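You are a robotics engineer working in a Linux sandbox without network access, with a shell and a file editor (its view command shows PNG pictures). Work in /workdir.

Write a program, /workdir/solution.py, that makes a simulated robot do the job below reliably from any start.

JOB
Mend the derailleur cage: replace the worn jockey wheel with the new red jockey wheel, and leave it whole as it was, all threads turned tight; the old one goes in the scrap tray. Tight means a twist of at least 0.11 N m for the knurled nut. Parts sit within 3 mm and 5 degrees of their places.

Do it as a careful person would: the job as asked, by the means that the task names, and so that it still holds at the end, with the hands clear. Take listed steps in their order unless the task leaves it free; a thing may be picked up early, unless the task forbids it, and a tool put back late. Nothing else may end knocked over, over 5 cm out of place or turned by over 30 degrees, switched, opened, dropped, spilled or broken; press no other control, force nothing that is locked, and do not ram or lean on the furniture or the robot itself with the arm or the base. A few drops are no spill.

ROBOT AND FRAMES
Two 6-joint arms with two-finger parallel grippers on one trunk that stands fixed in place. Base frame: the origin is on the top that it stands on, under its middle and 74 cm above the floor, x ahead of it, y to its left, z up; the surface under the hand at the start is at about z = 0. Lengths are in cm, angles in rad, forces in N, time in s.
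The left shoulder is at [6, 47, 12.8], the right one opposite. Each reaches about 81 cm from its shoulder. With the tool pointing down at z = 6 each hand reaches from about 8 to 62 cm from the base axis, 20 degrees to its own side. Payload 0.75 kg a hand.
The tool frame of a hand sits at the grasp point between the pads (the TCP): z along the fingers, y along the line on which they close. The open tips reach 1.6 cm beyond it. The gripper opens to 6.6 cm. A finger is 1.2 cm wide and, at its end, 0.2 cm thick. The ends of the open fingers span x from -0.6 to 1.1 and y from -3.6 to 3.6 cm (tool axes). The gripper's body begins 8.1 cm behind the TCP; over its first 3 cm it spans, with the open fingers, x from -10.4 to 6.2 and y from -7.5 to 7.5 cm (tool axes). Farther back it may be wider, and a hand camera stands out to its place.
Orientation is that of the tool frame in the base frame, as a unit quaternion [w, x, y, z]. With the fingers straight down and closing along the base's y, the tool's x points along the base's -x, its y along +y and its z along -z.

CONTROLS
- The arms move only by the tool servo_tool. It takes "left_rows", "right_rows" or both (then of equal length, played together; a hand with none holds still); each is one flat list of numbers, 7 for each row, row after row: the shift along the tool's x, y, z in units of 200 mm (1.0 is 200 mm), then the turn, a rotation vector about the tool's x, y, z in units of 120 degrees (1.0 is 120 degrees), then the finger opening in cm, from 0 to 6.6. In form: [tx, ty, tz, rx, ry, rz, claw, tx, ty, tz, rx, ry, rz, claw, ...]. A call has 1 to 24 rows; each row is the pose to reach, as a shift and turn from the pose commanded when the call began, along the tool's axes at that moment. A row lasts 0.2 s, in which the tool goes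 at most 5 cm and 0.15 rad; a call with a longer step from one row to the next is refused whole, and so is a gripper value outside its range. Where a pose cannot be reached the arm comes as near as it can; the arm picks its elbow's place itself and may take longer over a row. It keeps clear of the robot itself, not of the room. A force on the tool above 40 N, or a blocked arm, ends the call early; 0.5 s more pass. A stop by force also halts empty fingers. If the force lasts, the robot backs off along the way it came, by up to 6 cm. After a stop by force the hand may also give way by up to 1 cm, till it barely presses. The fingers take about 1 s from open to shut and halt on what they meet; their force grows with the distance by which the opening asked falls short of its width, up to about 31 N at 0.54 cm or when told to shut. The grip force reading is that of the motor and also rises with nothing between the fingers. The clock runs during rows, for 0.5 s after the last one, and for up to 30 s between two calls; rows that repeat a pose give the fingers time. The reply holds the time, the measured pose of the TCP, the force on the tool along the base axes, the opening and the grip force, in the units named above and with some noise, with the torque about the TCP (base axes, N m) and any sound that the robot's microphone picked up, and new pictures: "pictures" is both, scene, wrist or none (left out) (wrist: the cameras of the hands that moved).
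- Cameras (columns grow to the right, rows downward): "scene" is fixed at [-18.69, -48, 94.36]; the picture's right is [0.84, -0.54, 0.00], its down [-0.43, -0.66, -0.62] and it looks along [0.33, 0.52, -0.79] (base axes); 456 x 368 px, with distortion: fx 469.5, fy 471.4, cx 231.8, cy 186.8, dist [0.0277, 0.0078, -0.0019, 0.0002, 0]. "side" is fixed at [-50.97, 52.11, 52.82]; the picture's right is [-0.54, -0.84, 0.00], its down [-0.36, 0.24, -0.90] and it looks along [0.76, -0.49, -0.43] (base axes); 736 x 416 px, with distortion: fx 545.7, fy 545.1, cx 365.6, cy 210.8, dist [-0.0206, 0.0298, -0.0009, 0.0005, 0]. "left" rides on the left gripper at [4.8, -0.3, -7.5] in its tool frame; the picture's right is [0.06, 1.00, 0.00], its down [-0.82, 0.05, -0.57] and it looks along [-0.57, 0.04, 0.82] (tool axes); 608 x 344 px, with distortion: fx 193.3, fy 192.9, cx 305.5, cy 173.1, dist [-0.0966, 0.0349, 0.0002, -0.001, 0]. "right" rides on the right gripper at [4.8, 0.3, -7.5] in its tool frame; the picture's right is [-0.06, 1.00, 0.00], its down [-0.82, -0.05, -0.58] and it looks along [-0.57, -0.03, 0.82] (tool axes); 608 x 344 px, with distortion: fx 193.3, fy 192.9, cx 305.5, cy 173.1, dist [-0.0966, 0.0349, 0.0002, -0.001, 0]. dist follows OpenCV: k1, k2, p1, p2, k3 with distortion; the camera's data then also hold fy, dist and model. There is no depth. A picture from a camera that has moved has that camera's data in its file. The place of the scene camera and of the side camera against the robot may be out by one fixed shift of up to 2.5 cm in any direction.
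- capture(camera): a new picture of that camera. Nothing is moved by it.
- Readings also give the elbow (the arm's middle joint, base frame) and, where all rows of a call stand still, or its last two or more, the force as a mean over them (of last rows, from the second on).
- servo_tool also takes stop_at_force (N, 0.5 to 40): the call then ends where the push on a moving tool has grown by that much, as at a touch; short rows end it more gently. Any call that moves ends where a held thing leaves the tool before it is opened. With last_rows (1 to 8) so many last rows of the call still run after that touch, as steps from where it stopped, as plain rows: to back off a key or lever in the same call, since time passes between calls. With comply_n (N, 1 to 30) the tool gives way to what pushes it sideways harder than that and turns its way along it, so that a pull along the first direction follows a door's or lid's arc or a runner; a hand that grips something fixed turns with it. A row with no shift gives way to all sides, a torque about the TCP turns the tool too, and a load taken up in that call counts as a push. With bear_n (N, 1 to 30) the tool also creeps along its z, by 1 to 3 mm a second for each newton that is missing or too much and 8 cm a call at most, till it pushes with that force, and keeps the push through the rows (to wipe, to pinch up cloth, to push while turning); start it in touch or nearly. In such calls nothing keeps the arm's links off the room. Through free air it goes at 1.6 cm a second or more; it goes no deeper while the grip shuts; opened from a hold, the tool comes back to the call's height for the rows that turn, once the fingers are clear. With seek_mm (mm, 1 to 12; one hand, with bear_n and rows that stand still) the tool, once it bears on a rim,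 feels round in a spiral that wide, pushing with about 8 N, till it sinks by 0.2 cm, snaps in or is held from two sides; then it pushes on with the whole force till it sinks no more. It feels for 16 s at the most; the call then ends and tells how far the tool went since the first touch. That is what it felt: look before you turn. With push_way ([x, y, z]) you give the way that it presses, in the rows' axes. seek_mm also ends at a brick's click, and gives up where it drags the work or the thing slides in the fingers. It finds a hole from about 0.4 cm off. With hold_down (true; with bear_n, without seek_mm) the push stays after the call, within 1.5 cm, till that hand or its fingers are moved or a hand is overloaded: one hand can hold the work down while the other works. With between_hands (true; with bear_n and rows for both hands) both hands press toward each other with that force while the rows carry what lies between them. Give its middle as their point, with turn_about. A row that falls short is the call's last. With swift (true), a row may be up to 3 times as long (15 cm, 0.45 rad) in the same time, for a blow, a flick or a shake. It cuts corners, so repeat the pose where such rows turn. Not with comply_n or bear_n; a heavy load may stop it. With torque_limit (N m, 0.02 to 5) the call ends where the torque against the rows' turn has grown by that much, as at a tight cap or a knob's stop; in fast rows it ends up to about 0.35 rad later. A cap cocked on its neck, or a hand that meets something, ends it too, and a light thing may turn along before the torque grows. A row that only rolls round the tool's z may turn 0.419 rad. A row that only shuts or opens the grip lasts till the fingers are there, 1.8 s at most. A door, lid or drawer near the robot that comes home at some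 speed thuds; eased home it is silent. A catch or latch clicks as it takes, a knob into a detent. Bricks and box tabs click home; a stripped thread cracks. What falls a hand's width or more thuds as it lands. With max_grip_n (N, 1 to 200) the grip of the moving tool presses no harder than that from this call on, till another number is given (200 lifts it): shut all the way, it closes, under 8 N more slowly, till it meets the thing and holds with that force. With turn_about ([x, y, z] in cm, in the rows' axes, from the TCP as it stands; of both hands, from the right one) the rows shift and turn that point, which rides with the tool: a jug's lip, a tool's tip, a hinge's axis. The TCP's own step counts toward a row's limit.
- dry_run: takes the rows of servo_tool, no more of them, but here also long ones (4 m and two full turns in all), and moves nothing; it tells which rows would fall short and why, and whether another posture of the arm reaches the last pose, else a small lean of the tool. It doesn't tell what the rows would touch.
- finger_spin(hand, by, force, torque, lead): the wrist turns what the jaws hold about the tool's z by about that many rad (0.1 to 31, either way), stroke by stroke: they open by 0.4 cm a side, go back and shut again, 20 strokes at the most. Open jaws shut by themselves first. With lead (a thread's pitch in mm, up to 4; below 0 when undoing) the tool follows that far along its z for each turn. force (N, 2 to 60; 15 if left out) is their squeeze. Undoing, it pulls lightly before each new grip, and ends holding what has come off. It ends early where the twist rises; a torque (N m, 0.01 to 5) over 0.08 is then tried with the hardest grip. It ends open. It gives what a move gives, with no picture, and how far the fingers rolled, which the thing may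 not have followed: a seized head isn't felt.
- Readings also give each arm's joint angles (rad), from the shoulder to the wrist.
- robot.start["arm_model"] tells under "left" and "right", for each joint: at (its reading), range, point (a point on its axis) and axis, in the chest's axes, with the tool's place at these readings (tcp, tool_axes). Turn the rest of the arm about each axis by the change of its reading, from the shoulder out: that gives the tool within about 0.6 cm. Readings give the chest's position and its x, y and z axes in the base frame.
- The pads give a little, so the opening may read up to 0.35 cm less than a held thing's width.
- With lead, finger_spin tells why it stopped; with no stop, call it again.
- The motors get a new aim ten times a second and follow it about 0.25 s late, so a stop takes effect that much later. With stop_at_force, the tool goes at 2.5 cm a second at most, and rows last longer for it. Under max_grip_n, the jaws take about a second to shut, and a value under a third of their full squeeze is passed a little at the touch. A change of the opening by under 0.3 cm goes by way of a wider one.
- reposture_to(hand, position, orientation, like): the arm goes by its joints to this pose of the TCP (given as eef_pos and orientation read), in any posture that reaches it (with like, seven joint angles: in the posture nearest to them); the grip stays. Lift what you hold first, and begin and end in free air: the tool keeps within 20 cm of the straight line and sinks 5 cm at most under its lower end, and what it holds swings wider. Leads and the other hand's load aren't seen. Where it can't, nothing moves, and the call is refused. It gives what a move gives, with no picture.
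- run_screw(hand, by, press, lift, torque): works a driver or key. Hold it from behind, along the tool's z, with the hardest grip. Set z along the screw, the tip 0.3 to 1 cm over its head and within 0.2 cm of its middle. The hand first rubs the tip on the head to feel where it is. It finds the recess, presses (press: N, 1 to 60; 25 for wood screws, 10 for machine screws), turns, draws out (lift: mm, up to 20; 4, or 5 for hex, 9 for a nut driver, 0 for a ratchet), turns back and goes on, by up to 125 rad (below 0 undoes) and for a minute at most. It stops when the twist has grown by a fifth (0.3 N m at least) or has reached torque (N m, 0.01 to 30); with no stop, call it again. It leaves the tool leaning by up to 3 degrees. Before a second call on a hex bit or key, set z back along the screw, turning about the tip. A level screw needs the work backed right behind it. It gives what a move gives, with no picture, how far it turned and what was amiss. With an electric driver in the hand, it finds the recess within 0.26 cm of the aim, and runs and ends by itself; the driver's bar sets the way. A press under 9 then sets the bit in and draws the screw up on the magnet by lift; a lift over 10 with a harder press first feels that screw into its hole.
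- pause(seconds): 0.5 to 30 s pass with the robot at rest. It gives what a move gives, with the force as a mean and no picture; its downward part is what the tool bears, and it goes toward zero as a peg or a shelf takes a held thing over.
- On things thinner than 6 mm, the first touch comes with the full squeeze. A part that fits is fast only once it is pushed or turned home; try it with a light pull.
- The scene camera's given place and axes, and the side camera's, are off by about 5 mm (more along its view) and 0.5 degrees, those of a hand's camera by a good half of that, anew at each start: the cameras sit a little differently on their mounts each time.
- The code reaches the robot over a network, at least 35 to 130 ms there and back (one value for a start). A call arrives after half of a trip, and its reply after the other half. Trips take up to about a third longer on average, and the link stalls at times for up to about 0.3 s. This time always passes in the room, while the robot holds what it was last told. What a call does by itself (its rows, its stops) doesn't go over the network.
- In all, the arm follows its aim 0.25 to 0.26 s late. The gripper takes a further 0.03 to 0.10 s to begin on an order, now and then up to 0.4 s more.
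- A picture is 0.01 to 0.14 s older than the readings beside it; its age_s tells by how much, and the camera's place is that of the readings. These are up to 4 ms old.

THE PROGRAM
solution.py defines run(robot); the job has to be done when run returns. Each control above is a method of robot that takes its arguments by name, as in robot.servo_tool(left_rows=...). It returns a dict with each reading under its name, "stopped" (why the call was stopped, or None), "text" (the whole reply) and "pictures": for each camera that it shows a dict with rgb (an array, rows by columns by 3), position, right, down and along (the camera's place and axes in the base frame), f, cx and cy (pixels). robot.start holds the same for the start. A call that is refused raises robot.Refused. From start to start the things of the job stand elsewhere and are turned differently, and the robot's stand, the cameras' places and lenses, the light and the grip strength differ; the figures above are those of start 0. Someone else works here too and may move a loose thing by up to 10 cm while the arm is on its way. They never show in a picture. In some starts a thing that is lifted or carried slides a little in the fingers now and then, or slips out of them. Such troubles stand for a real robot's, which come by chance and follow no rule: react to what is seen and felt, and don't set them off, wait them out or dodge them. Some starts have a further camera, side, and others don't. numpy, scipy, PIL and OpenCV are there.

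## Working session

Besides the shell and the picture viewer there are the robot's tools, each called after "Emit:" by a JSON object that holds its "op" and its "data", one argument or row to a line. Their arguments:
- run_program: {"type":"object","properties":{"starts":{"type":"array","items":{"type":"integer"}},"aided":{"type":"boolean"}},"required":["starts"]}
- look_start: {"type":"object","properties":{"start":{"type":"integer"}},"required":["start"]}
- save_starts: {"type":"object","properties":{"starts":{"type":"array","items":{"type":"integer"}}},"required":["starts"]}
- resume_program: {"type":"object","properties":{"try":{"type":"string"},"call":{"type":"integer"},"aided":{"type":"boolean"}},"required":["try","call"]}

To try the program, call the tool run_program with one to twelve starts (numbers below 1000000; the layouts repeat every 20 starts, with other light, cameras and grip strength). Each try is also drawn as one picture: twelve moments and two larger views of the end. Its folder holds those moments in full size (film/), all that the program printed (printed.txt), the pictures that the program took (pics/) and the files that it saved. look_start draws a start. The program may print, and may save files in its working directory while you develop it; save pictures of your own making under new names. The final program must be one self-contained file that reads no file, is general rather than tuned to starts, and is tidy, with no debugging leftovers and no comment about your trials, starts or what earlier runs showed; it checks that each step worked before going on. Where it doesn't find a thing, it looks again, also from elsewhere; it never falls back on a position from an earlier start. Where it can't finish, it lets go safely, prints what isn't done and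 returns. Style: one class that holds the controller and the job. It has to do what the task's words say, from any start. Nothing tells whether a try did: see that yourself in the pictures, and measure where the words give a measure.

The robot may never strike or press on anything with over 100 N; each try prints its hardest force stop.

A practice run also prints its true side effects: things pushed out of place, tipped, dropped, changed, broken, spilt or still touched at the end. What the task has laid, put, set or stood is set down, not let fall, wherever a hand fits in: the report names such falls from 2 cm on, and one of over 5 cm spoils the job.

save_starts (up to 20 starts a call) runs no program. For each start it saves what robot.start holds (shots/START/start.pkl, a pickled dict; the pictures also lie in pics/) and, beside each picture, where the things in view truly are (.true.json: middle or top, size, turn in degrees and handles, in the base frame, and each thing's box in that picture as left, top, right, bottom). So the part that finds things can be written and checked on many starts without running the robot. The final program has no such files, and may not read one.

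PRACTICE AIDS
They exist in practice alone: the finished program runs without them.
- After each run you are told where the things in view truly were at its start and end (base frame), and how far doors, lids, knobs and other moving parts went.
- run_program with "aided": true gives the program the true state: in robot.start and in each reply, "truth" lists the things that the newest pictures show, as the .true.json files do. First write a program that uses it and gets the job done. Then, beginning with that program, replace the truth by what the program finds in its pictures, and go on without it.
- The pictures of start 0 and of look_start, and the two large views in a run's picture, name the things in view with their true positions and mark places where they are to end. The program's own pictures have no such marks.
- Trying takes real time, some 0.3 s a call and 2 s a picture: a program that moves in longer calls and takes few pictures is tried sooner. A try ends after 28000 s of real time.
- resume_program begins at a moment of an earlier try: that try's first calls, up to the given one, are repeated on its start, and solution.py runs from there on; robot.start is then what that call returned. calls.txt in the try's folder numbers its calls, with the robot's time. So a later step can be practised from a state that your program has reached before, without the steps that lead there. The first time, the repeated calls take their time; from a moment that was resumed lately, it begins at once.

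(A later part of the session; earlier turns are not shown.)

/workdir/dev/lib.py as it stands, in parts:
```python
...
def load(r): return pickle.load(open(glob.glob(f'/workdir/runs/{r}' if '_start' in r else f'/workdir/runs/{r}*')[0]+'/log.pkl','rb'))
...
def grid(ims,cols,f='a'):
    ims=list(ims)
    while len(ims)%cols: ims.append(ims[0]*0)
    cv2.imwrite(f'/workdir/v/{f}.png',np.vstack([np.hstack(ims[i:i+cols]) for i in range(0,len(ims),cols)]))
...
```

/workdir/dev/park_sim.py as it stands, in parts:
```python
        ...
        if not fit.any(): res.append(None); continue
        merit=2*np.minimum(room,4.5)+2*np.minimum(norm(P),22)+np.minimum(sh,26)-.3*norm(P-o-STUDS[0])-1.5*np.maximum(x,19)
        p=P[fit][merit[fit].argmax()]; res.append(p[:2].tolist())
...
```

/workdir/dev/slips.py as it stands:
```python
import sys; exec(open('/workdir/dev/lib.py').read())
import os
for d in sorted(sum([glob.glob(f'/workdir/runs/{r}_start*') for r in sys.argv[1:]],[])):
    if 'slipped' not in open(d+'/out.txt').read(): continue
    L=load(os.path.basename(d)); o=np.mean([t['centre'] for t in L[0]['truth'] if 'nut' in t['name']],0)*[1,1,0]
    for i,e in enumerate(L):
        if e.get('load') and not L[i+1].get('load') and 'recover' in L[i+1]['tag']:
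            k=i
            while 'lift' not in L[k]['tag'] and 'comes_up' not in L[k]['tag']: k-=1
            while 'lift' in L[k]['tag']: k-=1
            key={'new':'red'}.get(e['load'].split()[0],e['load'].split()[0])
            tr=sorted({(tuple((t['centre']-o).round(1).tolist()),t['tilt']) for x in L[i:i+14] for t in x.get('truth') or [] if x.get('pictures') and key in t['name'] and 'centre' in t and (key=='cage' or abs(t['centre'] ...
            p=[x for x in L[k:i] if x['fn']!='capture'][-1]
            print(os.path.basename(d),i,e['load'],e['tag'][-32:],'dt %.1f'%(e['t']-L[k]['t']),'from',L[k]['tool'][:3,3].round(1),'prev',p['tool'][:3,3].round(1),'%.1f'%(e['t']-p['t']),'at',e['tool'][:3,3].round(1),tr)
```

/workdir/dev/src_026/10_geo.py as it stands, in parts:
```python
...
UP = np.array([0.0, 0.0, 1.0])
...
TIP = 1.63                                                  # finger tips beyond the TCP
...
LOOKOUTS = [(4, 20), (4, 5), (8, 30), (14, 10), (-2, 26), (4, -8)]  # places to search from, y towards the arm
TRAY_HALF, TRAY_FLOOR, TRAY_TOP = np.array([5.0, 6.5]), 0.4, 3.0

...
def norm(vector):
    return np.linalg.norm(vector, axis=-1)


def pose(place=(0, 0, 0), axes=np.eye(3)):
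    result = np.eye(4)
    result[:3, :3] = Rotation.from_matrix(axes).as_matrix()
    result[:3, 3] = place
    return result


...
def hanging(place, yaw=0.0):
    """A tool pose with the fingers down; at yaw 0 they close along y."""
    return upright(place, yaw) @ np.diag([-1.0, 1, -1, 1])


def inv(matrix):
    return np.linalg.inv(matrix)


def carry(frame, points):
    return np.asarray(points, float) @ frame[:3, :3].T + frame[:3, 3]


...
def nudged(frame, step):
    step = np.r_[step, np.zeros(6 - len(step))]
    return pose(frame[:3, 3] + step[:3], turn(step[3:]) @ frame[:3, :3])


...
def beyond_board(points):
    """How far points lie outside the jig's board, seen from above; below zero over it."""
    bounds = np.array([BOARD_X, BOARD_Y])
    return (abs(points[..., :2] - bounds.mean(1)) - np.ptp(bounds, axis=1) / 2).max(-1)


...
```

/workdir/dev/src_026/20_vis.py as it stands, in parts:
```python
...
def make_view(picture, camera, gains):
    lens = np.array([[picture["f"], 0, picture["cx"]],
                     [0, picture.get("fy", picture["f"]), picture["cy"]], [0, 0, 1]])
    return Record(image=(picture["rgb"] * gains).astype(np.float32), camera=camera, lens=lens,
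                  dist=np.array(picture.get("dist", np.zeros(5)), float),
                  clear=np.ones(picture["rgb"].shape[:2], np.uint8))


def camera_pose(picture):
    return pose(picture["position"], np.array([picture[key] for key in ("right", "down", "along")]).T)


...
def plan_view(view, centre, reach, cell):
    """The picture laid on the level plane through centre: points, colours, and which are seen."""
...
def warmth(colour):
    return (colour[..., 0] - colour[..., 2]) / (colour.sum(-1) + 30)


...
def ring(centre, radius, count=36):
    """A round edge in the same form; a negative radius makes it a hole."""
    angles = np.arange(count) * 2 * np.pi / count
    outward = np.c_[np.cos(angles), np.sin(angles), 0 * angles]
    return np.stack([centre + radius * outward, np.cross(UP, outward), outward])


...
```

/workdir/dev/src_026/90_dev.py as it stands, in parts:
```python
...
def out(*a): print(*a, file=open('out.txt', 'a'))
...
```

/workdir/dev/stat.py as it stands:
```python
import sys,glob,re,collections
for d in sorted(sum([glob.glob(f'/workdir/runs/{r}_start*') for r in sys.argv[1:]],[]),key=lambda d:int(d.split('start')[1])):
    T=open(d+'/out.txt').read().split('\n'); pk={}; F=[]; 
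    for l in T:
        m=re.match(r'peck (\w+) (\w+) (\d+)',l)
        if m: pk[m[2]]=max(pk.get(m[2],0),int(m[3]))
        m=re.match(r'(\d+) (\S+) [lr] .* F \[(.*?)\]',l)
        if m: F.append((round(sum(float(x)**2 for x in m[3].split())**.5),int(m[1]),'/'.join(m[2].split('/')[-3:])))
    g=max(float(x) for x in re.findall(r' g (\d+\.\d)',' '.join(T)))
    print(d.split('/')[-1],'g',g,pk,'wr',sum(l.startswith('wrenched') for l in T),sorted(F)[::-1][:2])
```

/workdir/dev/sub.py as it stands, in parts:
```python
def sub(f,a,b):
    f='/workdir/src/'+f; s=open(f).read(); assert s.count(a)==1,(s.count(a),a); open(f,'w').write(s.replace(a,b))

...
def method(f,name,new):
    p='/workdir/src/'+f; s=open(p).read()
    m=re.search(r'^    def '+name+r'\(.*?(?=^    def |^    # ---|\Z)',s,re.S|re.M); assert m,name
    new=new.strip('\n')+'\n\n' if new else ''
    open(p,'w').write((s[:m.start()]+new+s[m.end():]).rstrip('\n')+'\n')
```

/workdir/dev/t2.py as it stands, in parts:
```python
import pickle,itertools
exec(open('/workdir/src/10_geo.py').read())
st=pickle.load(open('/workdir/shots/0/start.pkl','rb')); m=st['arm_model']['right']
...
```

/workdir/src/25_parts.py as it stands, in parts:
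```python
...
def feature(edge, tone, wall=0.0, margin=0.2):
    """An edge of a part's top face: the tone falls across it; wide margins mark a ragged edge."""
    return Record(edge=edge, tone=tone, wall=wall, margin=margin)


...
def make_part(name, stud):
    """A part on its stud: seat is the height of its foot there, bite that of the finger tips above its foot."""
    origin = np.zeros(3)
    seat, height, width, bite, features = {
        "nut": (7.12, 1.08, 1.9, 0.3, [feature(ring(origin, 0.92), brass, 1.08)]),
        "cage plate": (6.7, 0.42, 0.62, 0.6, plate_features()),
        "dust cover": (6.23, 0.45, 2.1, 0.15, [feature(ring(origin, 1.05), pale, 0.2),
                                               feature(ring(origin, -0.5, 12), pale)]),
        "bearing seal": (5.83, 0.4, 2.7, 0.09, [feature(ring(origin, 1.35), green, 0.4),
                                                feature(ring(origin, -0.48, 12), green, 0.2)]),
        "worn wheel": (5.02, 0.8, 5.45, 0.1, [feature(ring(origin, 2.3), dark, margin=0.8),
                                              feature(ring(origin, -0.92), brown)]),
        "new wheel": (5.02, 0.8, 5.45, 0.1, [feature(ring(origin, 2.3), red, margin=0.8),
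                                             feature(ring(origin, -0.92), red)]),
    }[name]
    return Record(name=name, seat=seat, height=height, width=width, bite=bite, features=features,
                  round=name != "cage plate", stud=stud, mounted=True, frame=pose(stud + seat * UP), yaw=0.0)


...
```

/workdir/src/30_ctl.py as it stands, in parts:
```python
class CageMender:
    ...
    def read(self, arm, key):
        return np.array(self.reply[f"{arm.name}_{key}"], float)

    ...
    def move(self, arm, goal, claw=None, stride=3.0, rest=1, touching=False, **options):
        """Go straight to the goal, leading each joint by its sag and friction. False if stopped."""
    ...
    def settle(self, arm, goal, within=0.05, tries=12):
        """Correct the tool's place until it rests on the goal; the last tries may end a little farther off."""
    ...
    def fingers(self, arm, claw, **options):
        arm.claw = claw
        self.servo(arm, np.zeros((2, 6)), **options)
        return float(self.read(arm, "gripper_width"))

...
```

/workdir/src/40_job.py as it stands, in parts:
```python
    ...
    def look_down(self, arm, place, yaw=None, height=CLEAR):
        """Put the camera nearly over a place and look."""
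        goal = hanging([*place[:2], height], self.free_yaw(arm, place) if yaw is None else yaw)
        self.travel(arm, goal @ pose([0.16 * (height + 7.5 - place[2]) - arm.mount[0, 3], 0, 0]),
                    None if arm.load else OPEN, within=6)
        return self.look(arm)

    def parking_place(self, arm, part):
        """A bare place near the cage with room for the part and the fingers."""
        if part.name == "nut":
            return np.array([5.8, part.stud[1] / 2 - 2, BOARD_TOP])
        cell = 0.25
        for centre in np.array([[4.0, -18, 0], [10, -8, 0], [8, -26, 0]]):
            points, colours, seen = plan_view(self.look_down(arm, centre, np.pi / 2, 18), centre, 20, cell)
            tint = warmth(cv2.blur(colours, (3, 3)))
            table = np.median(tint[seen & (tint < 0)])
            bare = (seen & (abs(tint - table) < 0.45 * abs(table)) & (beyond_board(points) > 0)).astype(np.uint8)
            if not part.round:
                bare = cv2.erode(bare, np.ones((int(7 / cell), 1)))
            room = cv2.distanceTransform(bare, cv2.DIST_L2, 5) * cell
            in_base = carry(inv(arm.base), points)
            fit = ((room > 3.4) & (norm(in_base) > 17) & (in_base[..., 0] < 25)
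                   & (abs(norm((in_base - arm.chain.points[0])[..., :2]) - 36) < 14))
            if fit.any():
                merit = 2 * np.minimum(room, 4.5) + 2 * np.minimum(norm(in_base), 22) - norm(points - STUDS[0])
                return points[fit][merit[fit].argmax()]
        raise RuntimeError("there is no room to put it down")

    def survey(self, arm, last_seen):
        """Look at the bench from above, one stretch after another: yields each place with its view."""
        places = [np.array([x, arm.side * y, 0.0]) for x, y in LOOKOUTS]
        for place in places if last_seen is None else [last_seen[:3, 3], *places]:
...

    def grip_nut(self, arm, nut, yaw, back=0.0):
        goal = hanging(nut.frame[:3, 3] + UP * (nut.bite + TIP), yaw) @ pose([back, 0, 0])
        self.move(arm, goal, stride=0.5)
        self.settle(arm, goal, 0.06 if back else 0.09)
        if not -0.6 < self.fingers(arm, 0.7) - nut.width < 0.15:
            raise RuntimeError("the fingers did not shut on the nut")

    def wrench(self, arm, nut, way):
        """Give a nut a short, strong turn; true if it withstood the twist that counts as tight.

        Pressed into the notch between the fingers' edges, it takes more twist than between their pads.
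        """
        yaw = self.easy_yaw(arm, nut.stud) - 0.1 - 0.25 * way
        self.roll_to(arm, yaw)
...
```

View /workdir/v/a.png

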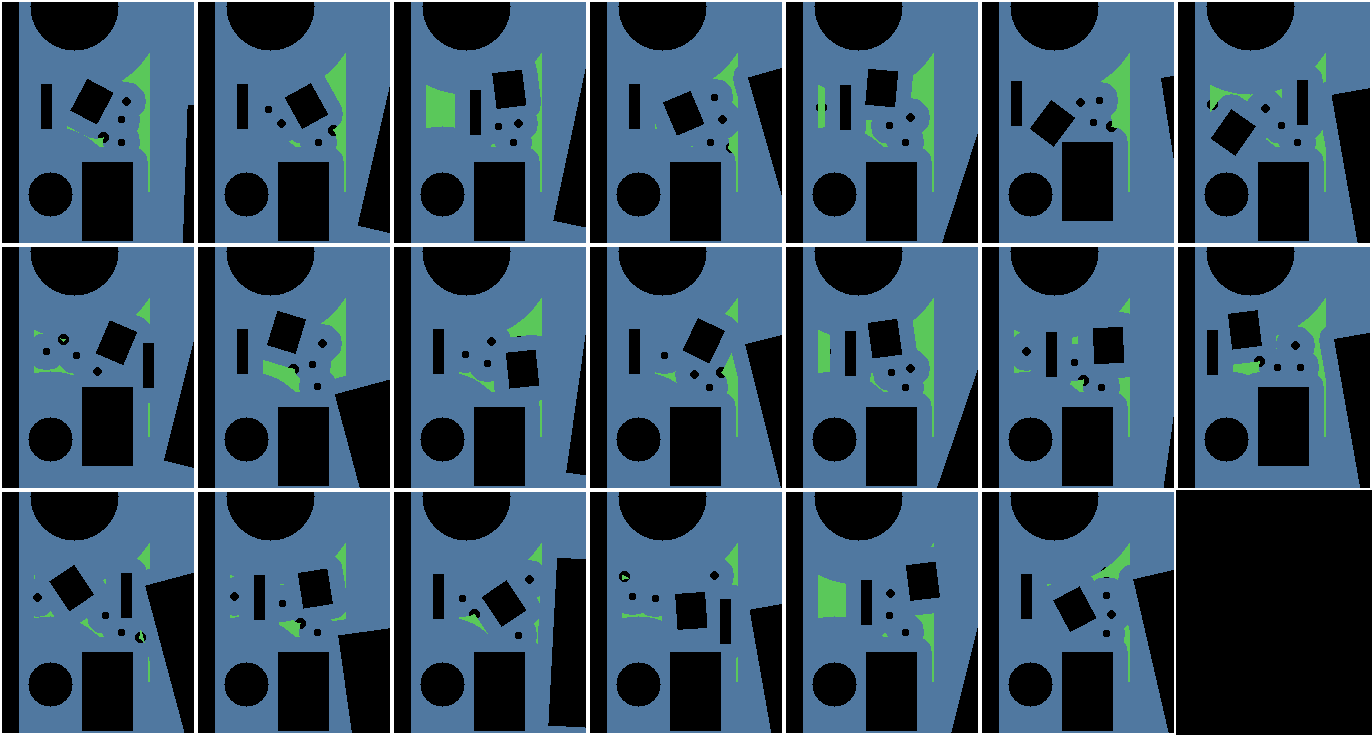

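```bash
cd /workdir && python3 - <<'E'
exec(open('dev/lib.py').read())
s=pickle.load(open('shots/0/start.pkl','rb')); p=s['pictures']['scene']; v=make_view(p,camera_pose(p),1.)
for px in((207,366),(120,268),(60,200)):
    d=v.camera[:3,:3]@np.r_[(np.array(px)-v.lens[:2,2])/v.lens[0,0],1]; print(v.camera[:3,3]-d*v.camera[2,3]/d[2])
E
sed -i 's/-1.5\*np.maximum(x,19)/-1.2*np.maximum(abs(x-12),8)/' dev/park_sim.py && python3 dev/park_sim.py; sed -n 1225,1245p runs/045_start120/out.txt | cut -c1-200
```

```text
[ -7.14 -20.96   0.  ]
[-12.57   8.08   0.  ]
[-17.27  33.62   0.  ]
0 [12.  0.] [[17.75, -13.0], [17.75, -18.75], [23.25, -15.25], [20.25, -25.25], [13.25, -14.25]]
1 [12.  0.] [[18.0, -13.0], [5.5, -21.25], [24.5, -14.0], [22.25, -26.75], [8.75, -17.75]]
2 [12.  0.] [[17.75, -13.0], [14.0, -17.0], [8.25, -20.5], [20.0, -17.75], [23.25, -12.0]]
3 [12.  0.] [[18.0, -13.0], [20.0, -22.0], [22.75, -14.5], [20.0, -27.75], [1.5, -22.0]]
4 [12.  0.] [[17.75, -13.0], [13.75, -17.25], [20.25, -21.5], [3.0, -21.75], [22.75, -11.75]]
5 [12. -5.] [[15.75, -18.0], [20.0, -22.0], [14.0, -26.5], [20.25, -17.0], [20.0, -27.5]]
6 [12.  0.] [[17.75, -13.0], [13.75, -17.25], [19.25, -21.75], [9.75, -21.5], [23.25, -12.0]]
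7 [12. -5.] [[6.5, -21.0], [11.75, -17.0], [0.75, -22.0], [21.75, -16.75], [24.75, -9.25]]
8 [12.  0.] [[17.75, -13.25], [16.5, -18.75], [21.0, -25.75], [11.75, -17.5], [21.5, -16.25]]
9 [12.  0.] [[11.25, -19.0], [5.75, -21.25], [24.75, -4.25], [20.0, -27.0], [12.25, -24.5]]
10 [12.  0.] [[17.75, -13.0], [6.5, -21.0], [23.0, -15.0], [14.0, -16.25], [1.0, -22.0]]
11 [12.  0.] [[17.75, -13.0], [14.25, -16.75], [4.0, -21.5], [20.0, -18.0], [23.25, -12.0]]
12 [12.  0.] [[17.75, -13.0], [11.0, -19.25], [5.25, -21.25], [23.25, -12.0], [13.25, -14.75]]
13 [12. -5.] [[12.75, -18.0], [18.5, -18.0], [20.0, -26.75], [13.75, -23.5], [8.25, -19.5]]
14 [12.  0.] [[17.75, -13.0], [13.75, -17.25], [19.0, -22.25], [22.5, -11.75], [24.75, -4.25]]
15 [12.  0.] [[17.75, -13.0], [9.0, -20.25], [3.5, -21.75], [21.25, -16.25], [13.5, -15.25]]
16 [12.  0.] [[20.0, -12.5], [5.0, -21.5], [23.0, -27.5], [23.75, -15.75], [8.0, -17.5]]
17 [12.  0.] [[20.25, -12.0], [4.25, -21.5], [21.75, -21.75], [24.75, -9.0], [24.75, -3.75]]
18 [12.  0.] [[17.75, -13.0], [13.75, -17.25], [8.0, -20.5], [14.0, -22.75], [20.25, -17.25]]
19 [12.  0.] [[19.75, -13.0], [20.0, -20.5], [0.75, -22.0], [20.0, -26.25], [24.5, -10.25]]
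1227 holds r 1362.2 [-0.2   3.67  9.09] tilt [ 0.1 -0.9] yaw 77 F [-0.9 -9.2 -6. ] Mz 0.04 w 1.69 g 19.2 
1228 holds/roll r 1363.0 [-0.19  3.68  9.09] tilt [ 0.  -1.2] yaw 77 F [-0.8 -8.2 -5.3] Mz -0.02 w 1.69 g 18.2 
1229 holds/roll r 1363.8 [-0.19  3.68  9.1 ] tilt [-0.1 -1.3] yaw 77 F [-0.5 -7.8 -2.2] Mz -0.16 w 1.69 g 18.4 
1230 holds/roll r 1364.7 [-0.19  3.68  9.1 ] tilt [-0.1 -1.3] yaw 77 F [-0.8 -3.1 -0.5] Mz -0.15 w 1.69 g 18.7 
1231 holds/roll r 1365.5 [-0.19  3.68  9.1 ] tilt [ 0.  -1.2] yaw 77 F [-1.1 -3.2 -0.2] Mz -0.13 w 1.69 g 19.1 
1232 holds/roll r 1366.3 [-0.18  3.66  9.1 ] tilt [ 0.  -1.2] yaw 78 F [-0.1 -5.2 -0.5] Mz -0.14 w 1.68 g 18.2 
1233 holds/roll r 1367.2 [-0.18  3.66  9.1 ] tilt [ 0.  -1.2] yaw 78 F [-0.7 -3.9  0.1] Mz -0.14 w 1.68 g 19.0 
1234 holds/roll r 1368.0 [-0.17  3.66  9.1 ] tilt [ 0.  -1.3] yaw 79 F [-0.5 -4.4  0.6] Mz -0.15 w 1.68 g 18.5 
1235 holds/roll r 1368.8 [-0.17  3.66  9.1 ] tilt [ 0.  -1.3] yaw 79 F [-0.9 -4.1 -0.3] Mz -0.13 w 1.66 g 18.9 
1236 holds/roll r 1369.7 [-0.17  3.65  9.1 ] tilt [ 0.  -1.3] yaw 79 F [-0.8 -5.2 -0.5] Mz -0.17 w 1.66 g 18.2 
1237 holds/roll r 1370.7 [0.01 3.43 9.09] tilt [ 0.1 -1.7] yaw 93 F [-0.2 -5.4  2.2] Mz -0.16 w 1.54 g 15.3 
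1238 holds/fingers r 1372.1 [-0.01  4.01  9.14] tilt [-0.1 -0.2] yaw 94 F [-0.1  3.8 -0.7] Mz -0.04 w 4.54 g 0.1 
1239 holds/move r 1373.6 [ 0.13  4.41 10.4 ] tilt [0.3 0.6] yaw 78 F [ 0.6 -3.4 -0.2] Mz 0.0 w 4.54 g 0.1 
1240 roll_to/roll r 1374.4 [ 0.1   4.46 10.47] tilt [0.2 0.6] yaw 97 F [-1.  -3.2 -1.8] Mz 0.01 w 4.54 g 0.1 
1241 grip_nut/move r 1375.8 [0.13 4.56 9.4 ] tilt [0.3 0.6] yaw 98 F [-0.1  0.7  1.7] Mz 0.0 w 4.54 g 0.0 
1242 grip_nut/settle/move r 1376.9 [0.02 4.22 8.98] tilt [-0.  0.] yaw 98 F [1.  4.4 1.4] Mz 0.02 w 4.54 g 0.0 
1243 grip_nut/fingers r 1378.3 [-0.04  4.15  8.74] tilt [-0.2 -0.1] yaw 97 F [0.5 4.7 1. ] Mz -0.03 w 2.75 g 19.5 
Traceback (most recent call last):
  File "solution.py", line 1206, in run
    experiment(j) if 'experiment' in globals() else j.run()
    ~~~~~~~~~~^^^
```

```bash
cd /workdir && cp -r src dev/src_031 && python3 - <<'E'
exec(open('dev/sub.py').read())
method('40_job.py','parking_place','''
    def parking_place(self, arm, part):
        """A bare place on the open bench, with room for the part and the fingers."""
        cell = 0.25
        for x, y in PARKING_LOOKOUTS:
            centre = np.array([x, arm.side * y, 0.0])
            points, colours, seen = plan_view(self.look_down(arm, centre, -arm.side * np.pi / 2, 18), centre, 20, cell)
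            tint = warmth(cv2.blur(colours, (3, 3)))
            table = np.median(tint[seen & (tint < 0)])
            bare = (seen & (abs(tint - table) < 0.45 * abs(table)) & (beyond_board(points) > 0)).astype(np.uint8)
            if not part.round:
                bare = cv2.erode(bare, np.ones((int(7 / cell), 1)))
            room = cv2.distanceTransform(bare, cv2.DIST_L2, 5) * cell - max(part.width / 2, 1.5)
            in_base = carry(inv(arm.base), points)
            ahead, from_trunk = in_base[..., 0], norm(in_base)
            from_shoulder = norm((in_base - arm.chain.points[0])[..., :2])
            fit = (room > 1.9) & (from_trunk > 17) & (abs(ahead - 11) < 14) & (abs(from_shoulder - 36) < 14)
            if fit.any():
                merit = (2 * np.minimum(room, 3) + 2 * np.minimum(from_trunk, 22) + np.minimum(from_shoulder, 26)
                         - 1.2 * np.maximum(abs(ahead - 11), 8) - 0.3 * abs(beyond_board(points) - 9))
                out('park', part.name, in_base[fit][merit[fit].argmax()], fit.sum() * cell ** 2)  # DEV
                return points[fit][merit[fit].argmax()]
        raise RuntimeError("there is no room to put it down")
''')
sub('10_geo.py','TRAY_HALF,','PARKING_LOOKOUTS = [(2, 20), (8, 26), (10, 8)]\nTRAY_HALF,')
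sub('25_parts.py','"worn wheel": (5.02, 0.8, 5.45, 0.1,','"worn wheel": (5.02, 0.8, 5.45, 0.25,')
sub('25_parts.py','"new wheel": (5.02, 0.8, 5.45, 0.1,','"new wheel": (5.02, 0.8, 5.45, 0.25,')
sub('25_parts.py','feature(ring(origin, -0.92), brown)',' feature(ring(origin, -0.92), brown)')
sub('25_parts.py','feature(ring(origin, -0.92), red)',' feature(ring(origin, -0.92), red)')
method('40_job.py','grip_nut','''
    def grip_nut(self, arm, nut, yaw, back=0.0):
        """Shut the fingers on a nut on its stud, just above the plate."""
        goal, claw = hanging(nut.frame[:3, 3] + UP * (nut.bite + TIP), yaw) @ pose([back, 0, 0]), arm.claw
        for _ in range(3):
            self.move(arm, goal, stride=0.5)
            self.settle(arm, goal, 0.06 if back else 0.09)
            if -0.6 < self.fingers(arm, 0.7) - nut.width < 0.15:
                return
            self.fingers(arm, max(claw, 3.6))
            goal = nudged(goal, UP * 0.1)
        raise RuntimeError("the fingers did not shut on the nut")
''')
E
./mk.sh
```

```text
UNUSED resumed
```

Emit:
{"op": "run_program", "data": {
  "starts": [17,18,19,423,524,625,726,827],
  "aided": true
}}

```text
start 17: the program ran to its end; ended at 1772 s after 1246 calls; force stops 0; side effects: none; picture: runs/046_start17/film.png
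truly, at the start (base frame, cm): red jockey wheel middle [12.0, 4.2, 5.4], turned -90.0 degrees; bearing seal middle [12.0, 4.2, 6.0], turned -90.0 degrees; red jockey wheel middle [13.2, -18.4, 2.2], turned -94.0 degrees; bearing seal middle [12.0, -4.2, 6.0], turned -90.0 degrees; cage plate middle [12.0, 0.0, 7.3], turned -90.0 degrees; knurled nut middle [12.0, 4.2, 7.7], turned -90.0 degrees; knurled nut middle [12.0, -4.2, 7.7], turned -90.0 degrees; worn jockey wheel middle [12.0, -4.2, 5.4], turned -90.0 degrees; scrap tray top [12.0, 28.0, 0.4], turned -90.0 degrees; leaflet middle [40.9, 0.3, 13.3], turned -100.0 degrees; wheel rest middle [13.2, -18.4, 0.9], turned -94.0 degrees; oil can middle [49.8, 43.1, 9.3], turned -104.0 degrees; scrap tray middle [12.0, 28.0, 1.5], turned -90.0 degrees
truly, at the end (base frame, cm): red jockey wheel middle [12.0, 4.2, 5.4], turned -85.0 degrees; bearing seal middle [12.0, 4.2, 6.0], turned -85.0 degrees; dust cover middle [12.0, 4.2, 6.4], turned -85.0 degrees; red jockey wheel middle [12.0, -4.2, 5.4], turned -123.0 degrees; bearing seal middle [12.0, -4.2, 6.0], turned -90.0 degrees; cage plate middle [12.0, 0.0, 7.3], turned -90.0 degrees; knurled nut middle [12.0, 4.2, 7.7], turned -13.0 degrees; knurled nut middle [12.0, -4.2, 7.6], turned -109.0 degrees; worn jockey wheel middle [14.9, 1.0, 1.8], turned 168.0 degrees; scrap tray top [12.0, 28.0, 0.4], turned -90.0 degrees; scrap tray middle [12.0, 28.0, 1.5], turned -90.0 degrees; wheel rest middle [13.2, -18.4, 0.9], turned -94.0 degrees; leaflet middle [40.9, 0.3, 13.3], turned -100.0 degrees; oil can middle [49.8, 43.1, 9.3], turned -104.0 degrees; masking tape middle [52.2, -43.0, 1.3], turned -76.0 degrees
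409 Trouble while trying to take the dust cover off: the fingers did not shut on the dust cover.
501 Trouble while trying to put the worn wheel in the scrap tray: the worn wheel slipped out of the fingers.
552 Trouble while trying to put the worn wheel in the scrap tray: the left hand did not get there.
581 Trouble while trying to put the worn wheel in the scrap tray: the left hand did not get there.
610 Trouble while trying to put the worn wheel in the scrap tray: the left hand did not get there.
639 Trouble while trying to put the worn wheel in the scrap tray: the left hand did not get there.
668 Trouble while trying to put the worn wheel in the scrap tray: the left hand did not get there.
Not done: put the worn wheel in the scrap tray
calls 1247 pics 137 cpu 36

start 18: the program ran to its end; ended at 1467 s after 1098 calls; force stops 0; side effects: none; picture: runs/046_start18/film.png
truly, at the start (base frame, cm): red jockey wheel middle [12.0, 4.2, 5.4], turned -90.0 degrees; bearing seal middle [12.0, 4.2, 6.0], turned -90.0 degrees; red jockey wheel middle [22.1, -25.8, 2.2], turned -97.0 degrees; bearing seal middle [12.0, -4.2, 6.0], turned -90.0 degrees; cage plate middle [12.0, 0.0, 7.3], turned -90.0 degrees; knurled nut middle [12.0, 4.2, 7.7], turned -90.0 degrees; knurled nut middle [12.0, -4.2, 7.7], turned -90.0 degrees; worn jockey wheel middle [12.0, -4.2, 5.4], turned -90.0 degrees; scrap tray top [12.0, 28.0, 0.4], turned -90.0 degrees; leaflet middle [40.5, 6.7, 13.3], turned -76.0 degrees; oil can middle [49.8, 43.0, 9.3], turned -104.0 degrees; wheel rest middle [22.1, -25.8, 0.9], turned -97.0 degrees; scrap tray middle [12.0, 28.0, 1.5], turned -90.0 degrees
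truly, at the end (base frame, cm): red jockey wheel middle [12.0, 4.2, 5.4], turned -90.0 degrees; bearing seal middle [12.0, 4.2, 6.0], turned -90.0 degrees; dust cover middle [12.0, 4.2, 6.4], turned -90.0 degrees; red jockey wheel middle [12.0, -4.2, 5.4], turned -142.0 degrees; bearing seal middle [12.0, -4.2, 6.0], turned -91.0 degrees; dust cover middle [12.0, -4.2, 6.4], turned -90.0 degrees; cage plate middle [12.0, 0.0, 7.3], turned -90.0 degrees; knurled nut middle [12.0, 4.2, 7.7], turned -14.0 degrees; knurled nut middle [12.0, -4.2, 7.6], turned -71.0 degrees; worn jockey wheel middle [12.0, 28.3, 0.8], turned -89.0 degrees; scrap tray top [12.0, 28.0, 0.4], turned -90.0 degrees; scrap tray middle [12.0, 28.0, 1.5], turned -90.0 degrees; wheel rest middle [22.1, -25.8, 0.9], turned -97.0 degrees; leaflet middle [40.5, 6.7, 13.3], turned -76.0 degrees; oil can middle [49.8, 43.0, 9.3], turned -104.0 degrees; masking tape middle [52.2, -43.0, 1.3], turned -76.0 degrees
The cage is mended.
calls 1099 pics 82 cpu 29

start 19: the program ran to its end; ended at 1433 s after 1049 calls; force stops 0; side effects: none; picture: runs/046_start19/film.png
truly, at the start (base frame, cm): red jockey wheel middle [12.0, 4.2, 5.4], turned -90.0 degrees; bearing seal middle [12.0, 4.2, 6.0], turned -90.0 degrees; red jockey wheel middle [11.1, -18.8, 2.2], turned -118.0 degrees; bearing seal middle [12.0, -4.2, 6.0], turned -90.0 degrees; cage plate middle [12.0, 0.0, 7.3], turned -90.0 degrees; knurled nut middle [12.0, 4.2, 7.7], turned -90.0 degrees; knurled nut middle [12.0, -4.2, 7.7], turned -90.0 degrees; worn jockey wheel middle [12.0, -4.2, 5.4], turned -90.0 degrees; scrap tray top [12.0, 28.0, 0.4], turned -90.0 degrees; masking tape middle [52.2,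 -43.0, 1.3], turned -76.0 degrees; oil can middle [49.8, 43.0, 9.3], turned -104.0 degrees; scrap tray middle [12.0, 28.0, 1.5], turned -90.0 degrees; leaflet middle [39.8, -8.0, 13.3], turned -103.0 degrees; wheel rest middle [11.1, -18.8, 0.9], turned -118.0 degrees
truly, at the end (base frame, cm): red jockey wheel middle [12.0, 4.2, 5.4], turned -90.0 degrees; bearing seal middle [12.0, 4.2, 6.0], turned -90.0 degrees; dust cover middle [12.0, 4.2, 6.4], turned -90.0 degrees; red jockey wheel middle [12.0, -4.2, 5.4], turned 121.0 degrees; bearing seal middle [12.0, -4.2, 6.0], turned -175.0 degrees; dust cover middle [12.0, -4.2, 6.4], turned -89.0 degrees; cage plate middle [12.0, -0.1, 7.3], turned -90.0 degrees; knurled nut middle [12.0, 4.2, 7.6], turned -73.0 degrees; knurled nut middle [12.0, -4.2, 7.6], turned -59.0 degrees; worn jockey wheel middle [12.4, 28.3, 0.8], turned -90.0 degrees; scrap tray top [12.0, 28.0, 0.4], turned -90.0 degrees; scrap tray middle [12.0, 28.0, 1.5], turned -90.0 degrees; wheel rest middle [11.1, -18.8, 0.9], turned -118.0 degrees; leaflet middle [39.8, -8.0, 13.3], turned -103.0 degrees; oil can middle [49.8, 43.0, 9.3], turned -104.0 degrees; masking tape middle [52.2, -43.0, 1.3], turned -76.0 degrees
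The cage is mended.
calls 1050 pics 85 cpu 30

start 423: the program ran to its end; ended at 1426 s after 1008 calls; force stops 0; side effects: none; picture: runs/046_start423/film.png
truly, at the start (base frame, cm): red jockey wheel middle [12.0, 4.2, 5.4], turned -90.0 degrees; bearing seal middle [12.0, 4.2, 6.0], turned -90.0 degrees; red jockey wheel middle [11.3, -20.3, 2.2], turned -113.0 degrees; bearing seal middle [12.0, -4.2, 6.0], turned -90.0 degrees; cage plate middle [12.0, 0.0, 7.3], turned -90.0 degrees; knurled nut middle [12.0, 4.2, 7.7], turned -90.0 degrees; knurled nut middle [12.0, -4.2, 7.7], turned -90.0 degrees; worn jockey wheel middle [12.0, -4.2, 5.4], turned -90.0 degrees; scrap tray top [12.0, 28.0, 0.4], turned -90.0 degrees; leaflet middle [42.4, -11.7, 13.3], turned -106.0 degrees; scrap tray middle [12.0, 28.0, 1.5], turned -90.0 degrees; wheel rest middle [11.3, -20.3, 0.9], turned -113.0 degrees; oil can middle [49.8, 43.1, 9.3], turned -104.0 degrees
truly, at the end (base frame, cm): red jockey wheel middle [12.0, 4.2, 5.4], turned -90.0 degrees; bearing seal middle [12.0, 4.2, 6.0], turned -90.0 degrees; dust cover middle [12.0, 4.2, 6.4], turned -90.0 degrees; red jockey wheel middle [12.0, -4.2, 5.4], turned 126.0 degrees; bearing seal middle [12.0, -4.2, 6.0], turned -91.0 degrees; dust cover middle [12.0, -4.2, 6.4], turned -90.0 degrees; cage plate middle [12.1, -0.1, 7.3], turned -90.0 degrees; knurled nut middle [12.0, 4.2, 7.7], turned -18.0 degrees; knurled nut middle [12.0, -4.2, 7.6], turned -72.0 degrees; worn jockey wheel middle [12.3, 27.9, 0.8], turned -90.0 degrees; scrap tray top [12.0, 28.0, 0.4], turned -90.0 degrees; scrap tray middle [12.0, 28.0, 1.5], turned -90.0 degrees; wheel rest middle [11.3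, -20.3, 0.9], turned -113.0 degrees; leaflet middle [42.4, -11.7, 13.3], turned -106.0 degrees; oil can middle [49.8, 43.1, 9.3], turned -104.0 degrees; masking tape middle [52.2, -43.0, 1.3], turned -76.0 degrees
396 Trouble while trying to take the bearing seal off: the fingers did not shut on the bearing seal.
The cage is mended.
calls 1009 pics 86 cpu 28

start 524: the program ran to its end; ended at 1709 s after 1252 calls; force stops 0; side effects: none; picture: runs/046_start524/film.png
truly, at the start (base frame, cm): red jockey wheel middle [12.0, 4.2, 5.4], turned -90.0 degrees; bearing seal middle [12.0, 4.2, 6.0], turned -90.0 degrees; red jockey wheel middle [11.8, -26.6, 2.2], turned -85.0 degrees; bearing seal middle [12.0, -4.2, 6.0], turned -90.0 degrees; cage plate middle [12.0, 0.0, 7.3], turned -90.0 degrees; knurled nut middle [12.0, 4.2, 7.7], turned -90.0 degrees; knurled nut middle [12.0, -4.2, 7.7], turned -90.0 degrees; worn jockey wheel middle [12.0, -4.2, 5.4], turned -90.0 degrees; scrap tray top [12.0, 28.0, 0.4], turned -90.0 degrees; masking tape middle [52.2, -43.0, 1.3], turned -76.0 degrees; oil can middle [49.8, 43.0, 9.3], turned -104.0 degrees; leaflet middle [38.7, 7.0, 13.3], turned -72.0 degrees; scrap tray middle [12.0, 28.0, 1.5], turned -90.0 degrees; wheel rest middle [11.8, -26.6, 0.9], turned -85.0 degrees
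truly, at the end (base frame, cm): red jockey wheel middle [12.0, 4.2, 5.4], turned -90.0 degrees; bearing seal middle [12.0, 4.2, 6.0], turned -90.0 degrees; dust cover middle [12.0, 4.2, 6.4], turned -90.0 degrees; red jockey wheel middle [12.0, -4.2, 5.4], turned -130.0 degrees; bearing seal middle [12.0, -4.2, 6.0], turned -90.0 degrees; dust cover middle [12.0, -4.2, 6.4], turned -90.0 degrees; cage plate middle [12.0, -0.1, 7.3], turned -90.0 degrees; knurled nut middle [12.0, 4.2, 7.6], turned -74.0 degrees; knurled nut middle [12.0, -4.2, 7.6], turned -98.0 degrees; worn jockey wheel middle [12.0, 28.0, 0.8], turned -90.0 degrees; scrap tray top [12.0, 28.0, 0.4], turned -90.0 degrees; scrap tray middle [12.0, 28.0, 1.5], turned -90.0 degrees; wheel rest middle [11.8, -26.6, 0.9], turned -85.0 degrees; leaflet middle [38.7, 7.0, 13.3], turned -72.0 degrees; oil can middle [49.8, 43.0, 9.3], turned -104.0 degrees; masking tape middle [52.2, -43.0, 1.3], turned -76.0 degrees
The cage is mended.
calls 1253 pics 87 cpu 32

start 625: the program ran to its end; ended at 1398 s after 1037 calls; force stops 0; side effects: none; picture: runs/046_start625/film.png
truly, at the start (base frame, cm): red jockey wheel middle [12.0, -0.8, 5.4], turned -90.0 degrees; bearing seal middle [12.0, -0.8, 6.0], turned -90.0 degrees; red jockey wheel middle [5.5, -17.8, 2.2], turned -53.0 degrees; bearing seal middle [12.0, -9.2, 6.0], turned -90.0 degrees; dust cover middle [12.0, -9.2, 6.4], turned -90.0 degrees; cage plate middle [12.0, -5.0, 7.3], turned -90.0 degrees; knurled nut middle [12.0, -0.8, 7.7], turned -90.0 degrees; knurled nut middle [12.0, -9.2, 7.7], turned -90.0 degrees; worn jockey wheel middle [12.0, -9.2, 5.4], turned -90.0 degrees; scrap tray top [12.0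, 23.0, 0.4], turned -90.0 degrees; leaflet middle [45.4, -9.9, 13.3], turned -99.0 degrees; scrap tray middle [12.0, 23.0, 1.5], turned -90.0 degrees; oil can middle [49.8, 38.0, 9.3], turned -104.0 degrees; wheel rest middle [5.5, -17.8, 0.9], turned -53.0 degrees; masking tape middle [52.2, -48.0, 1.3], turned -76.0 degrees
truly, at the end (base frame, cm): red jockey wheel middle [12.0, -0.8, 5.4], turned -90.0 degrees; bearing seal middle [12.0, -0.8, 6.0], turned -90.0 degrees; dust cover middle [12.0, -0.8, 6.4], turned -90.0 degrees; red jockey wheel middle [12.0, -9.2, 5.4], turned -128.0 degrees; bearing seal middle [12.0, -9.2, 6.0], turned -90.0 degrees; dust cover middle [12.0, -9.2, 6.4], turned -91.0 degrees; cage plate middle [12.0, -5.0, 7.3], turned -90.0 degrees; knurled nut middle [12.0, -0.8, 7.6], turned -73.0 degrees; knurled nut middle [12.0, -9.2, 7.6], turned -58.0 degrees; worn jockey wheel middle [12.3, 23.3, 0.8], turned -90.0 degrees; scrap tray top [12.0, 23.0, 0.4], turned -90.0 degrees; scrap tray middle [12.0, 23.0, 1.5], turned -90.0 degrees; wheel rest middle [5.4, -17.8, 0.9], turned -53.0 degrees; leaflet middle [45.4, -9.9, 13.3], turned -99.0 degrees; oil can middle [49.8, 38.0, 9.3], turned -104.0 degrees
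The cage is mended.
calls 1038 pics 82 cpu 28

start 726: the program ran to its end; ended at 1390 s after 1028 calls; force stops 0; side effects: none; picture: runs/046_start726/film.png
truly, at the start (base frame, cm): red jockey wheel middle [12.0, 4.2, 5.4], turned -90.0 degrees; red jockey wheel middle [1.7, -15.5, 2.2], turned -55.0 degrees; bearing seal middle [12.0, -4.2, 6.0], turned -90.0 degrees; cage plate middle [12.0, 0.0, 7.3], turned -90.0 degrees; knurled nut middle [12.0, 4.2, 7.7], turned -90.0 degrees; knurled nut middle [12.0, -4.2, 7.7], turned -90.0 degrees; worn jockey wheel middle [12.0, -4.2, 5.4], turned -90.0 degrees; scrap tray top [12.0, 28.0, 0.4], turned -90.0 degrees; masking tape middle [52.2, -43.0, 1.3], turned -76.0 degrees; oil can middle [49.8, 43.0, 9.3], turned -104.0 degrees; scrap tray middle [12.0, 28.0, 1.5], turned -90.0 degrees; leaflet middle [39.4, -5.9, 13.3], turned -100.0 degrees
truly, at the end (base frame, cm): red jockey wheel middle [12.0, 4.2, 5.4], turned -90.0 degrees; bearing seal middle [12.0, 4.2, 6.0], turned -90.0 degrees; dust cover middle [12.0, 4.2, 6.4], turned -90.0 degrees; red jockey wheel middle [12.0, -4.2, 5.4], turned -130.0 degrees; bearing seal middle [12.0, -4.2, 6.0], turned -90.0 degrees; cage plate middle [12.1, 0.0, 7.3], turned -90.0 degrees; knurled nut middle [12.0, 4.2, 7.6], turned -75.0 degrees; knurled nut middle [12.0, -4.2, 7.6], turned -79.0 degrees; worn jockey wheel middle [12.4, 27.8, 0.8], turned -90.0 degrees; scrap tray top [12.1, 27.9, 0.4], turned -90.0 degrees; scrap tray middle [12.1, 27.9, 1.5], turned -90.0 degrees; wheel rest middle [1.7, -15.5, 0.9], turned -55.0 degrees; leaflet middle [39.4, -5.9, 13.3], turned -100.0 degrees; oil can middle [49.8, 43.0,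 9.3], turned -104.0 degrees; masking tape middle [52.2, -43.0, 1.3], turned -76.0 degrees
396 Trouble while trying to take the dust cover off: the fingers did not shut on the dust cover.
The cage is mended.
calls 1029 pics 87 cpu 29

start 827: the program ran to its end; ended at 1550 s after 1065 calls; force stops 0; side effects: none; picture: runs/046_start827/film.png
truly, at the start (base frame, cm): red jockey wheel middle [12.0, -0.8, 5.4], turned -90.0 degrees; bearing seal middle [12.0, -0.8, 6.0], turned -90.0 degrees; red jockey wheel middle [16.5, -24.2, 2.2], turned -67.0 degrees; cage plate middle [12.0, -5.0, 7.3], turned -90.0 degrees; knurled nut middle [12.0, -0.8, 7.7], turned -90.0 degrees; knurled nut middle [12.0, -9.2, 7.7], turned -90.0 degrees; worn jockey wheel middle [12.0, -9.2, 5.4], turned -90.0 degrees; scrap tray top [12.0, 23.0, 0.4], turned -90.0 degrees; leaflet middle [42.8, -12.8, 13.3], turned -76.0 degrees; wheel rest middle [16.5, -24.2, 0.9], turned -67.0 degrees; scrap tray middle [12.0, 23.0, 1.5], turned -90.0 degrees; oil can middle [49.8, 38.0, 9.3], turned -104.0 degrees
truly, at the end (base frame, cm): red jockey wheel middle [12.0, -0.8, 5.4], turned -90.0 degrees; bearing seal middle [12.0, -0.8, 6.0], turned -90.0 degrees; dust cover middle [12.0, -0.8, 6.4], turned -90.0 degrees; red jockey wheel middle [12.0, -9.2, 5.4], turned -127.0 degrees; bearing seal middle [12.0, -9.2, 6.0], turned -91.0 degrees; cage plate middle [12.0, -5.1, 7.3], turned -90.0 degrees; knurled nut middle [12.0, -0.8, 7.6], turned -109.0 degrees; knurled nut middle [12.0, -9.2, 7.7], turned -49.0 degrees; worn jockey wheel middle [12.6, 23.1, 0.8], turned -90.0 degrees; scrap tray top [12.1, 22.8, 0.4], turned -90.0 degrees; wheel rest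 middle [16.5, -24.2, 0.9], turned -67.0 degrees; scrap tray middle [12.1, 22.8, 1.5], turned -90.0 degrees; leaflet middle [42.8, -12.8, 13.3], turned -76.0 degrees; oil can middle [49.8, 38.0, 9.3], turned -104.0 degrees
The cage is mended.
calls 1066 pics 86 cpu 29
```

```bash
cd /workdir; python3 dev/slips.py 046; python3 dev/stat.py 046; grep -n -B14 -m2 "MISHAP put the worn" runs/046_start17/out.txt | cut -c1-190; python3 - <<'E'
exec(open('dev/lib.py').read())
L=load('046_start17')
ids=[i for i in range(495,556) if L[i].get('pictures')]; print(ids)
grid([L[i]['pictures'][L[i]['hand']]['rgb'][...,::-1] for i in ids[-6:]],2)
E
```

```text
046_start17 500 worn wheel /scrap/carry_to_tray/travel/move dt 5.5 from [ 0.1 -4.2  7. ] prev [ 0.1 -4.1 11. ] 1.5 at [ 0.3  0.3 11.6] [((5.1, -1.1, 1.8), 180)]
046_start17 g 25.0 {'wheel': 4, 'seal': 0, 'cover': 1, 'plate': 0} wr 4 [(18, 889, 'grip/touch_down/move'), (17, 78, 'unscrew/wrench/roll')]
046_start18 g 33.8 {'wheel': 3, 'seal': 4, 'cover': 1, 'plate': 0} wr 5 [(14, 941, 'grip/touch_down/move'), (14, 886, 'screw_on/wrench/roll')]
046_start19 g 29.8 {'wheel': 1, 'seal': 1, 'cover': 0, 'plate': 0} wr 4 [(19, 653, 'grip/touch_down/move'), (16, 1024, 'attempt/screw_on/wrench')]
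046_start423 g 33.9 {'wheel': 0, 'seal': 4, 'cover': 0, 'plate': 0} wr 5 [(19, 733, 'start_nut/comes_up/move'), (18, 574, 'put_on/slide_on/move')]
046_start524 g 33.9 {'wheel': 0, 'seal': 17, 'cover': 0, 'plate': 0} wr 8 [(23, 1211, 'screw_on/wrench/roll'), (20, 1188, 'screw_on/wrench/roll')]
046_start625 g 34.0 {'wheel': 0, 'seal': 1, 'cover': 2, 'plate': 0} wr 5 [(19, 556, 'grip/touch_down/move'), (18, 447, 'set_down/touch_down/move')]
046_start726 g 29.7 {'wheel': 1, 'seal': 1, 'cover': 0, 'plate': 0} wr 6 [(17, 853, 'attempt/screw_on/wrench'), (16, 608, 'grip/touch_down/move')]
046_start827 g 24.8 {'wheel': 0, 'seal': 1, 'cover': 6, 'plate': 0} wr 9 [(20, 1023, 'screw_on/wrench/roll'), (18, 831, 'grip/touch_down/move')]
503-488 attempt/scrap/take_off/grip/settle/move l 701.7 [ 0.09 -4.22  6.74] tilt [0.1 0.1] yaw 0 F [ 0.4 -4.9  0.2] Mz 0.02 w 6.61 g 0.1 
504-489 attempt/scrap/take_off/grip/settle/move l 702.8 [ 0.   -4.19  6.72] tilt [0.1 0.2] yaw 0 F [ 0.9 -5.3 -1.2] Mz -0.04 w 6.61 g 0.0 
505-490 attempt/scrap/take_off/grip/settle/move l 703.8 [-0.07 -4.17  6.8 ] tilt [-0.2  0.1] yaw 0 F [-0.2 -4.2 -0.5] Mz 0.03 w 6.61 g 0.0 
506-491 attempt/scrap/take_off/grip/settle/move l 704.9 [ 0.   -4.21  7.03] tilt [-0.   0.2] yaw 0 F [ 0.1 -3.2 -1.6] Mz 0.01 w 6.61 g 0.0 
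507-492 attempt/scrap/take_off/grip/settle/move l 706.0 [-0.   -4.38  7.05] tilt [ 0.1 -0.4] yaw 0 F [ 0.4 -5.1  0.6] Mz 0.0 w 6.61 g 0.1 
508-493 attempt/scrap/take_off/grip/settle/move l 707.0 [-0.08 -4.24  6.86] tilt [-0.2 -0.3] yaw 0 F [ 0.5 -5.8  0.2] Mz 0.04 w 6.61 g 0.1 
509-494 attempt/scrap/take_off/grip/settle/move l 708.1 [-0.06 -4.13  6.92] tilt [-0.1  0.2] yaw -0 F [-1.2  0.7 -1.4] Mz 0.06 w 6.61 g 0.1 
510-495 attempt/scrap/take_off/grip/settle/move l 709.2 [ 0.02 -4.13  6.93] tilt [-0.   0.1] yaw -0 F [-0.2  1.9 -2.2] Mz -0.02 w 6.61 g 0.0 
511-496 attempt/scrap/take_off/grip/fingers l 711.0 [ 0.08 -4.2   6.99] tilt [ 0.2 -0.2] yaw -1 F [-0.5 -1.1 -0.5] Mz -0.06 w 5.31 g 23.7 
512-497 attempt/scrap/take_off/lift/move l 712.7 [ 0.07 -4.18  7.91] tilt [0.2 0.1] yaw -0 F [ 0.4 -2.  -3. ] Mz -0.05 w 5.31 g 23.5 
513-498 attempt/scrap/take_off/lift/move l 715.0 [ 0.13 -4.12 11.  ] tilt [0.1 0.1] yaw -0 F [-0.8  0.2 -2.1] Mz 0.05 w 5.31 g 23.4 
514-499 PIC attempt/scrap/take_off/check_hold/look
515-hold worn wheel [ 0.09 -0.06 -0.   -0.   -0.    0.  ] 23 0.64 0.64 ('true', array([-0.05,  0.01, -0.07]), 0)
516-500 attempt/scrap/carry_to_tray/travel/move l 716.5 [ 0.27  0.35 11.58] tilt [ 0.4 -0.5] yaw -0 F [0.1 3.5 0. ] Mz -0.02 w 0.58 g 0.1  stopped in row 4 (left hand): the held thing left t
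517:MISHAP put the worn wheel in the scrap tray the worn wheel slipped out of the fingers
--
561-539 attempt/scrap/locate/examine/travel/move l 767.5 [3.02 0.88 6.74] tilt [-0.  -0.1] yaw -15 F [-0.3 -0.8  2.1] Mz 0.03 w 6.61 g 0.0 {'stop_at_force': 18}
562-540 PIC attempt/scrap/locate/examine/look
563-541 off/locate/examine/look_down/travel/move l 769.4 [ 3.02  1.   11.03] tilt [-0.1  0.5] yaw -15 F [-0.5 -0.7 -1.7] Mz -0.05 w 6.61 g 0.1 
564-542 off/locate/examine/look_down/travel/move l 771.1 [ 4.82  5.86 11.7 ] tilt [ 0.2 -0.1] yaw -0 F [ 1.2 -4.1 -0.1] Mz -0.02 w 6.61 g 0.0 
565-543 off/locate/examine/look_down/travel/move l 772.4 [ 4.8   6.04 11.39] tilt [0.1 0.2] yaw 0 F [ 0.5 -3.5  0.9] Mz -0.05 w 6.61 g 0.0 
566-544 PIC p/take_off/locate/examine/look_down/look
567-545 off/locate/examine/look_down/travel/move l 773.9 [ 5.05  0.83 11.6 ] tilt [-0.2 -0.1] yaw 0 F [-1.3  3.3 -0.2] Mz -0.06 w 6.61 g 0.1 
568-546 off/locate/examine/look_down/travel/move l 775.1 [ 5.07  0.82 11.51] tilt [-0.2 -0.2] yaw 0 F [ 0.8 -1.6  1.5] Mz -0.03 w 6.61 g 0.2 
569-547 PIC p/take_off/locate/examine/look_down/look
570-triangulated worn wheel [2.9  1.05 2.02]
571-548 crap/take_off/locate/examine/travel/move l 776.9 [ 2.98  1.01 11.38] tilt [0.1 0.3] yaw -15 F [ 0.8 -3.2 -0.6] Mz 0.04 w 6.61 g 0.1 
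572-549 crap/take_off/locate/examine/travel/move l 780.2 [2.97 1.1  6.98] tilt [ 0.3 -0.3] yaw -15 F [-0.2 -0.3  1.2] Mz 0.05 w 6.61 g 0.0 {'stop_at_force': 18}
573-550 PIC tempt/scrap/take_off/locate/examine/look
574-551 attempt/scrap/take_off/grip/travel/move l 782.2 [2.93 1.13 6.51] tilt [ 0.3 -0.5] yaw -15 F [0.2 2.4 3. ] Mz -0.06 w 6.55 g 0.0 {'stop_at_force': 18} stopped in row 3 (left hand): th
575:MISHAP put the worn wheel in the scrap tray the left hand did not get there
[499, 502, 503, 509, 512, 515, 518, 521, 524, 528, 531, 534, 537, 540, 544, 547, 550, 553, 554]
```

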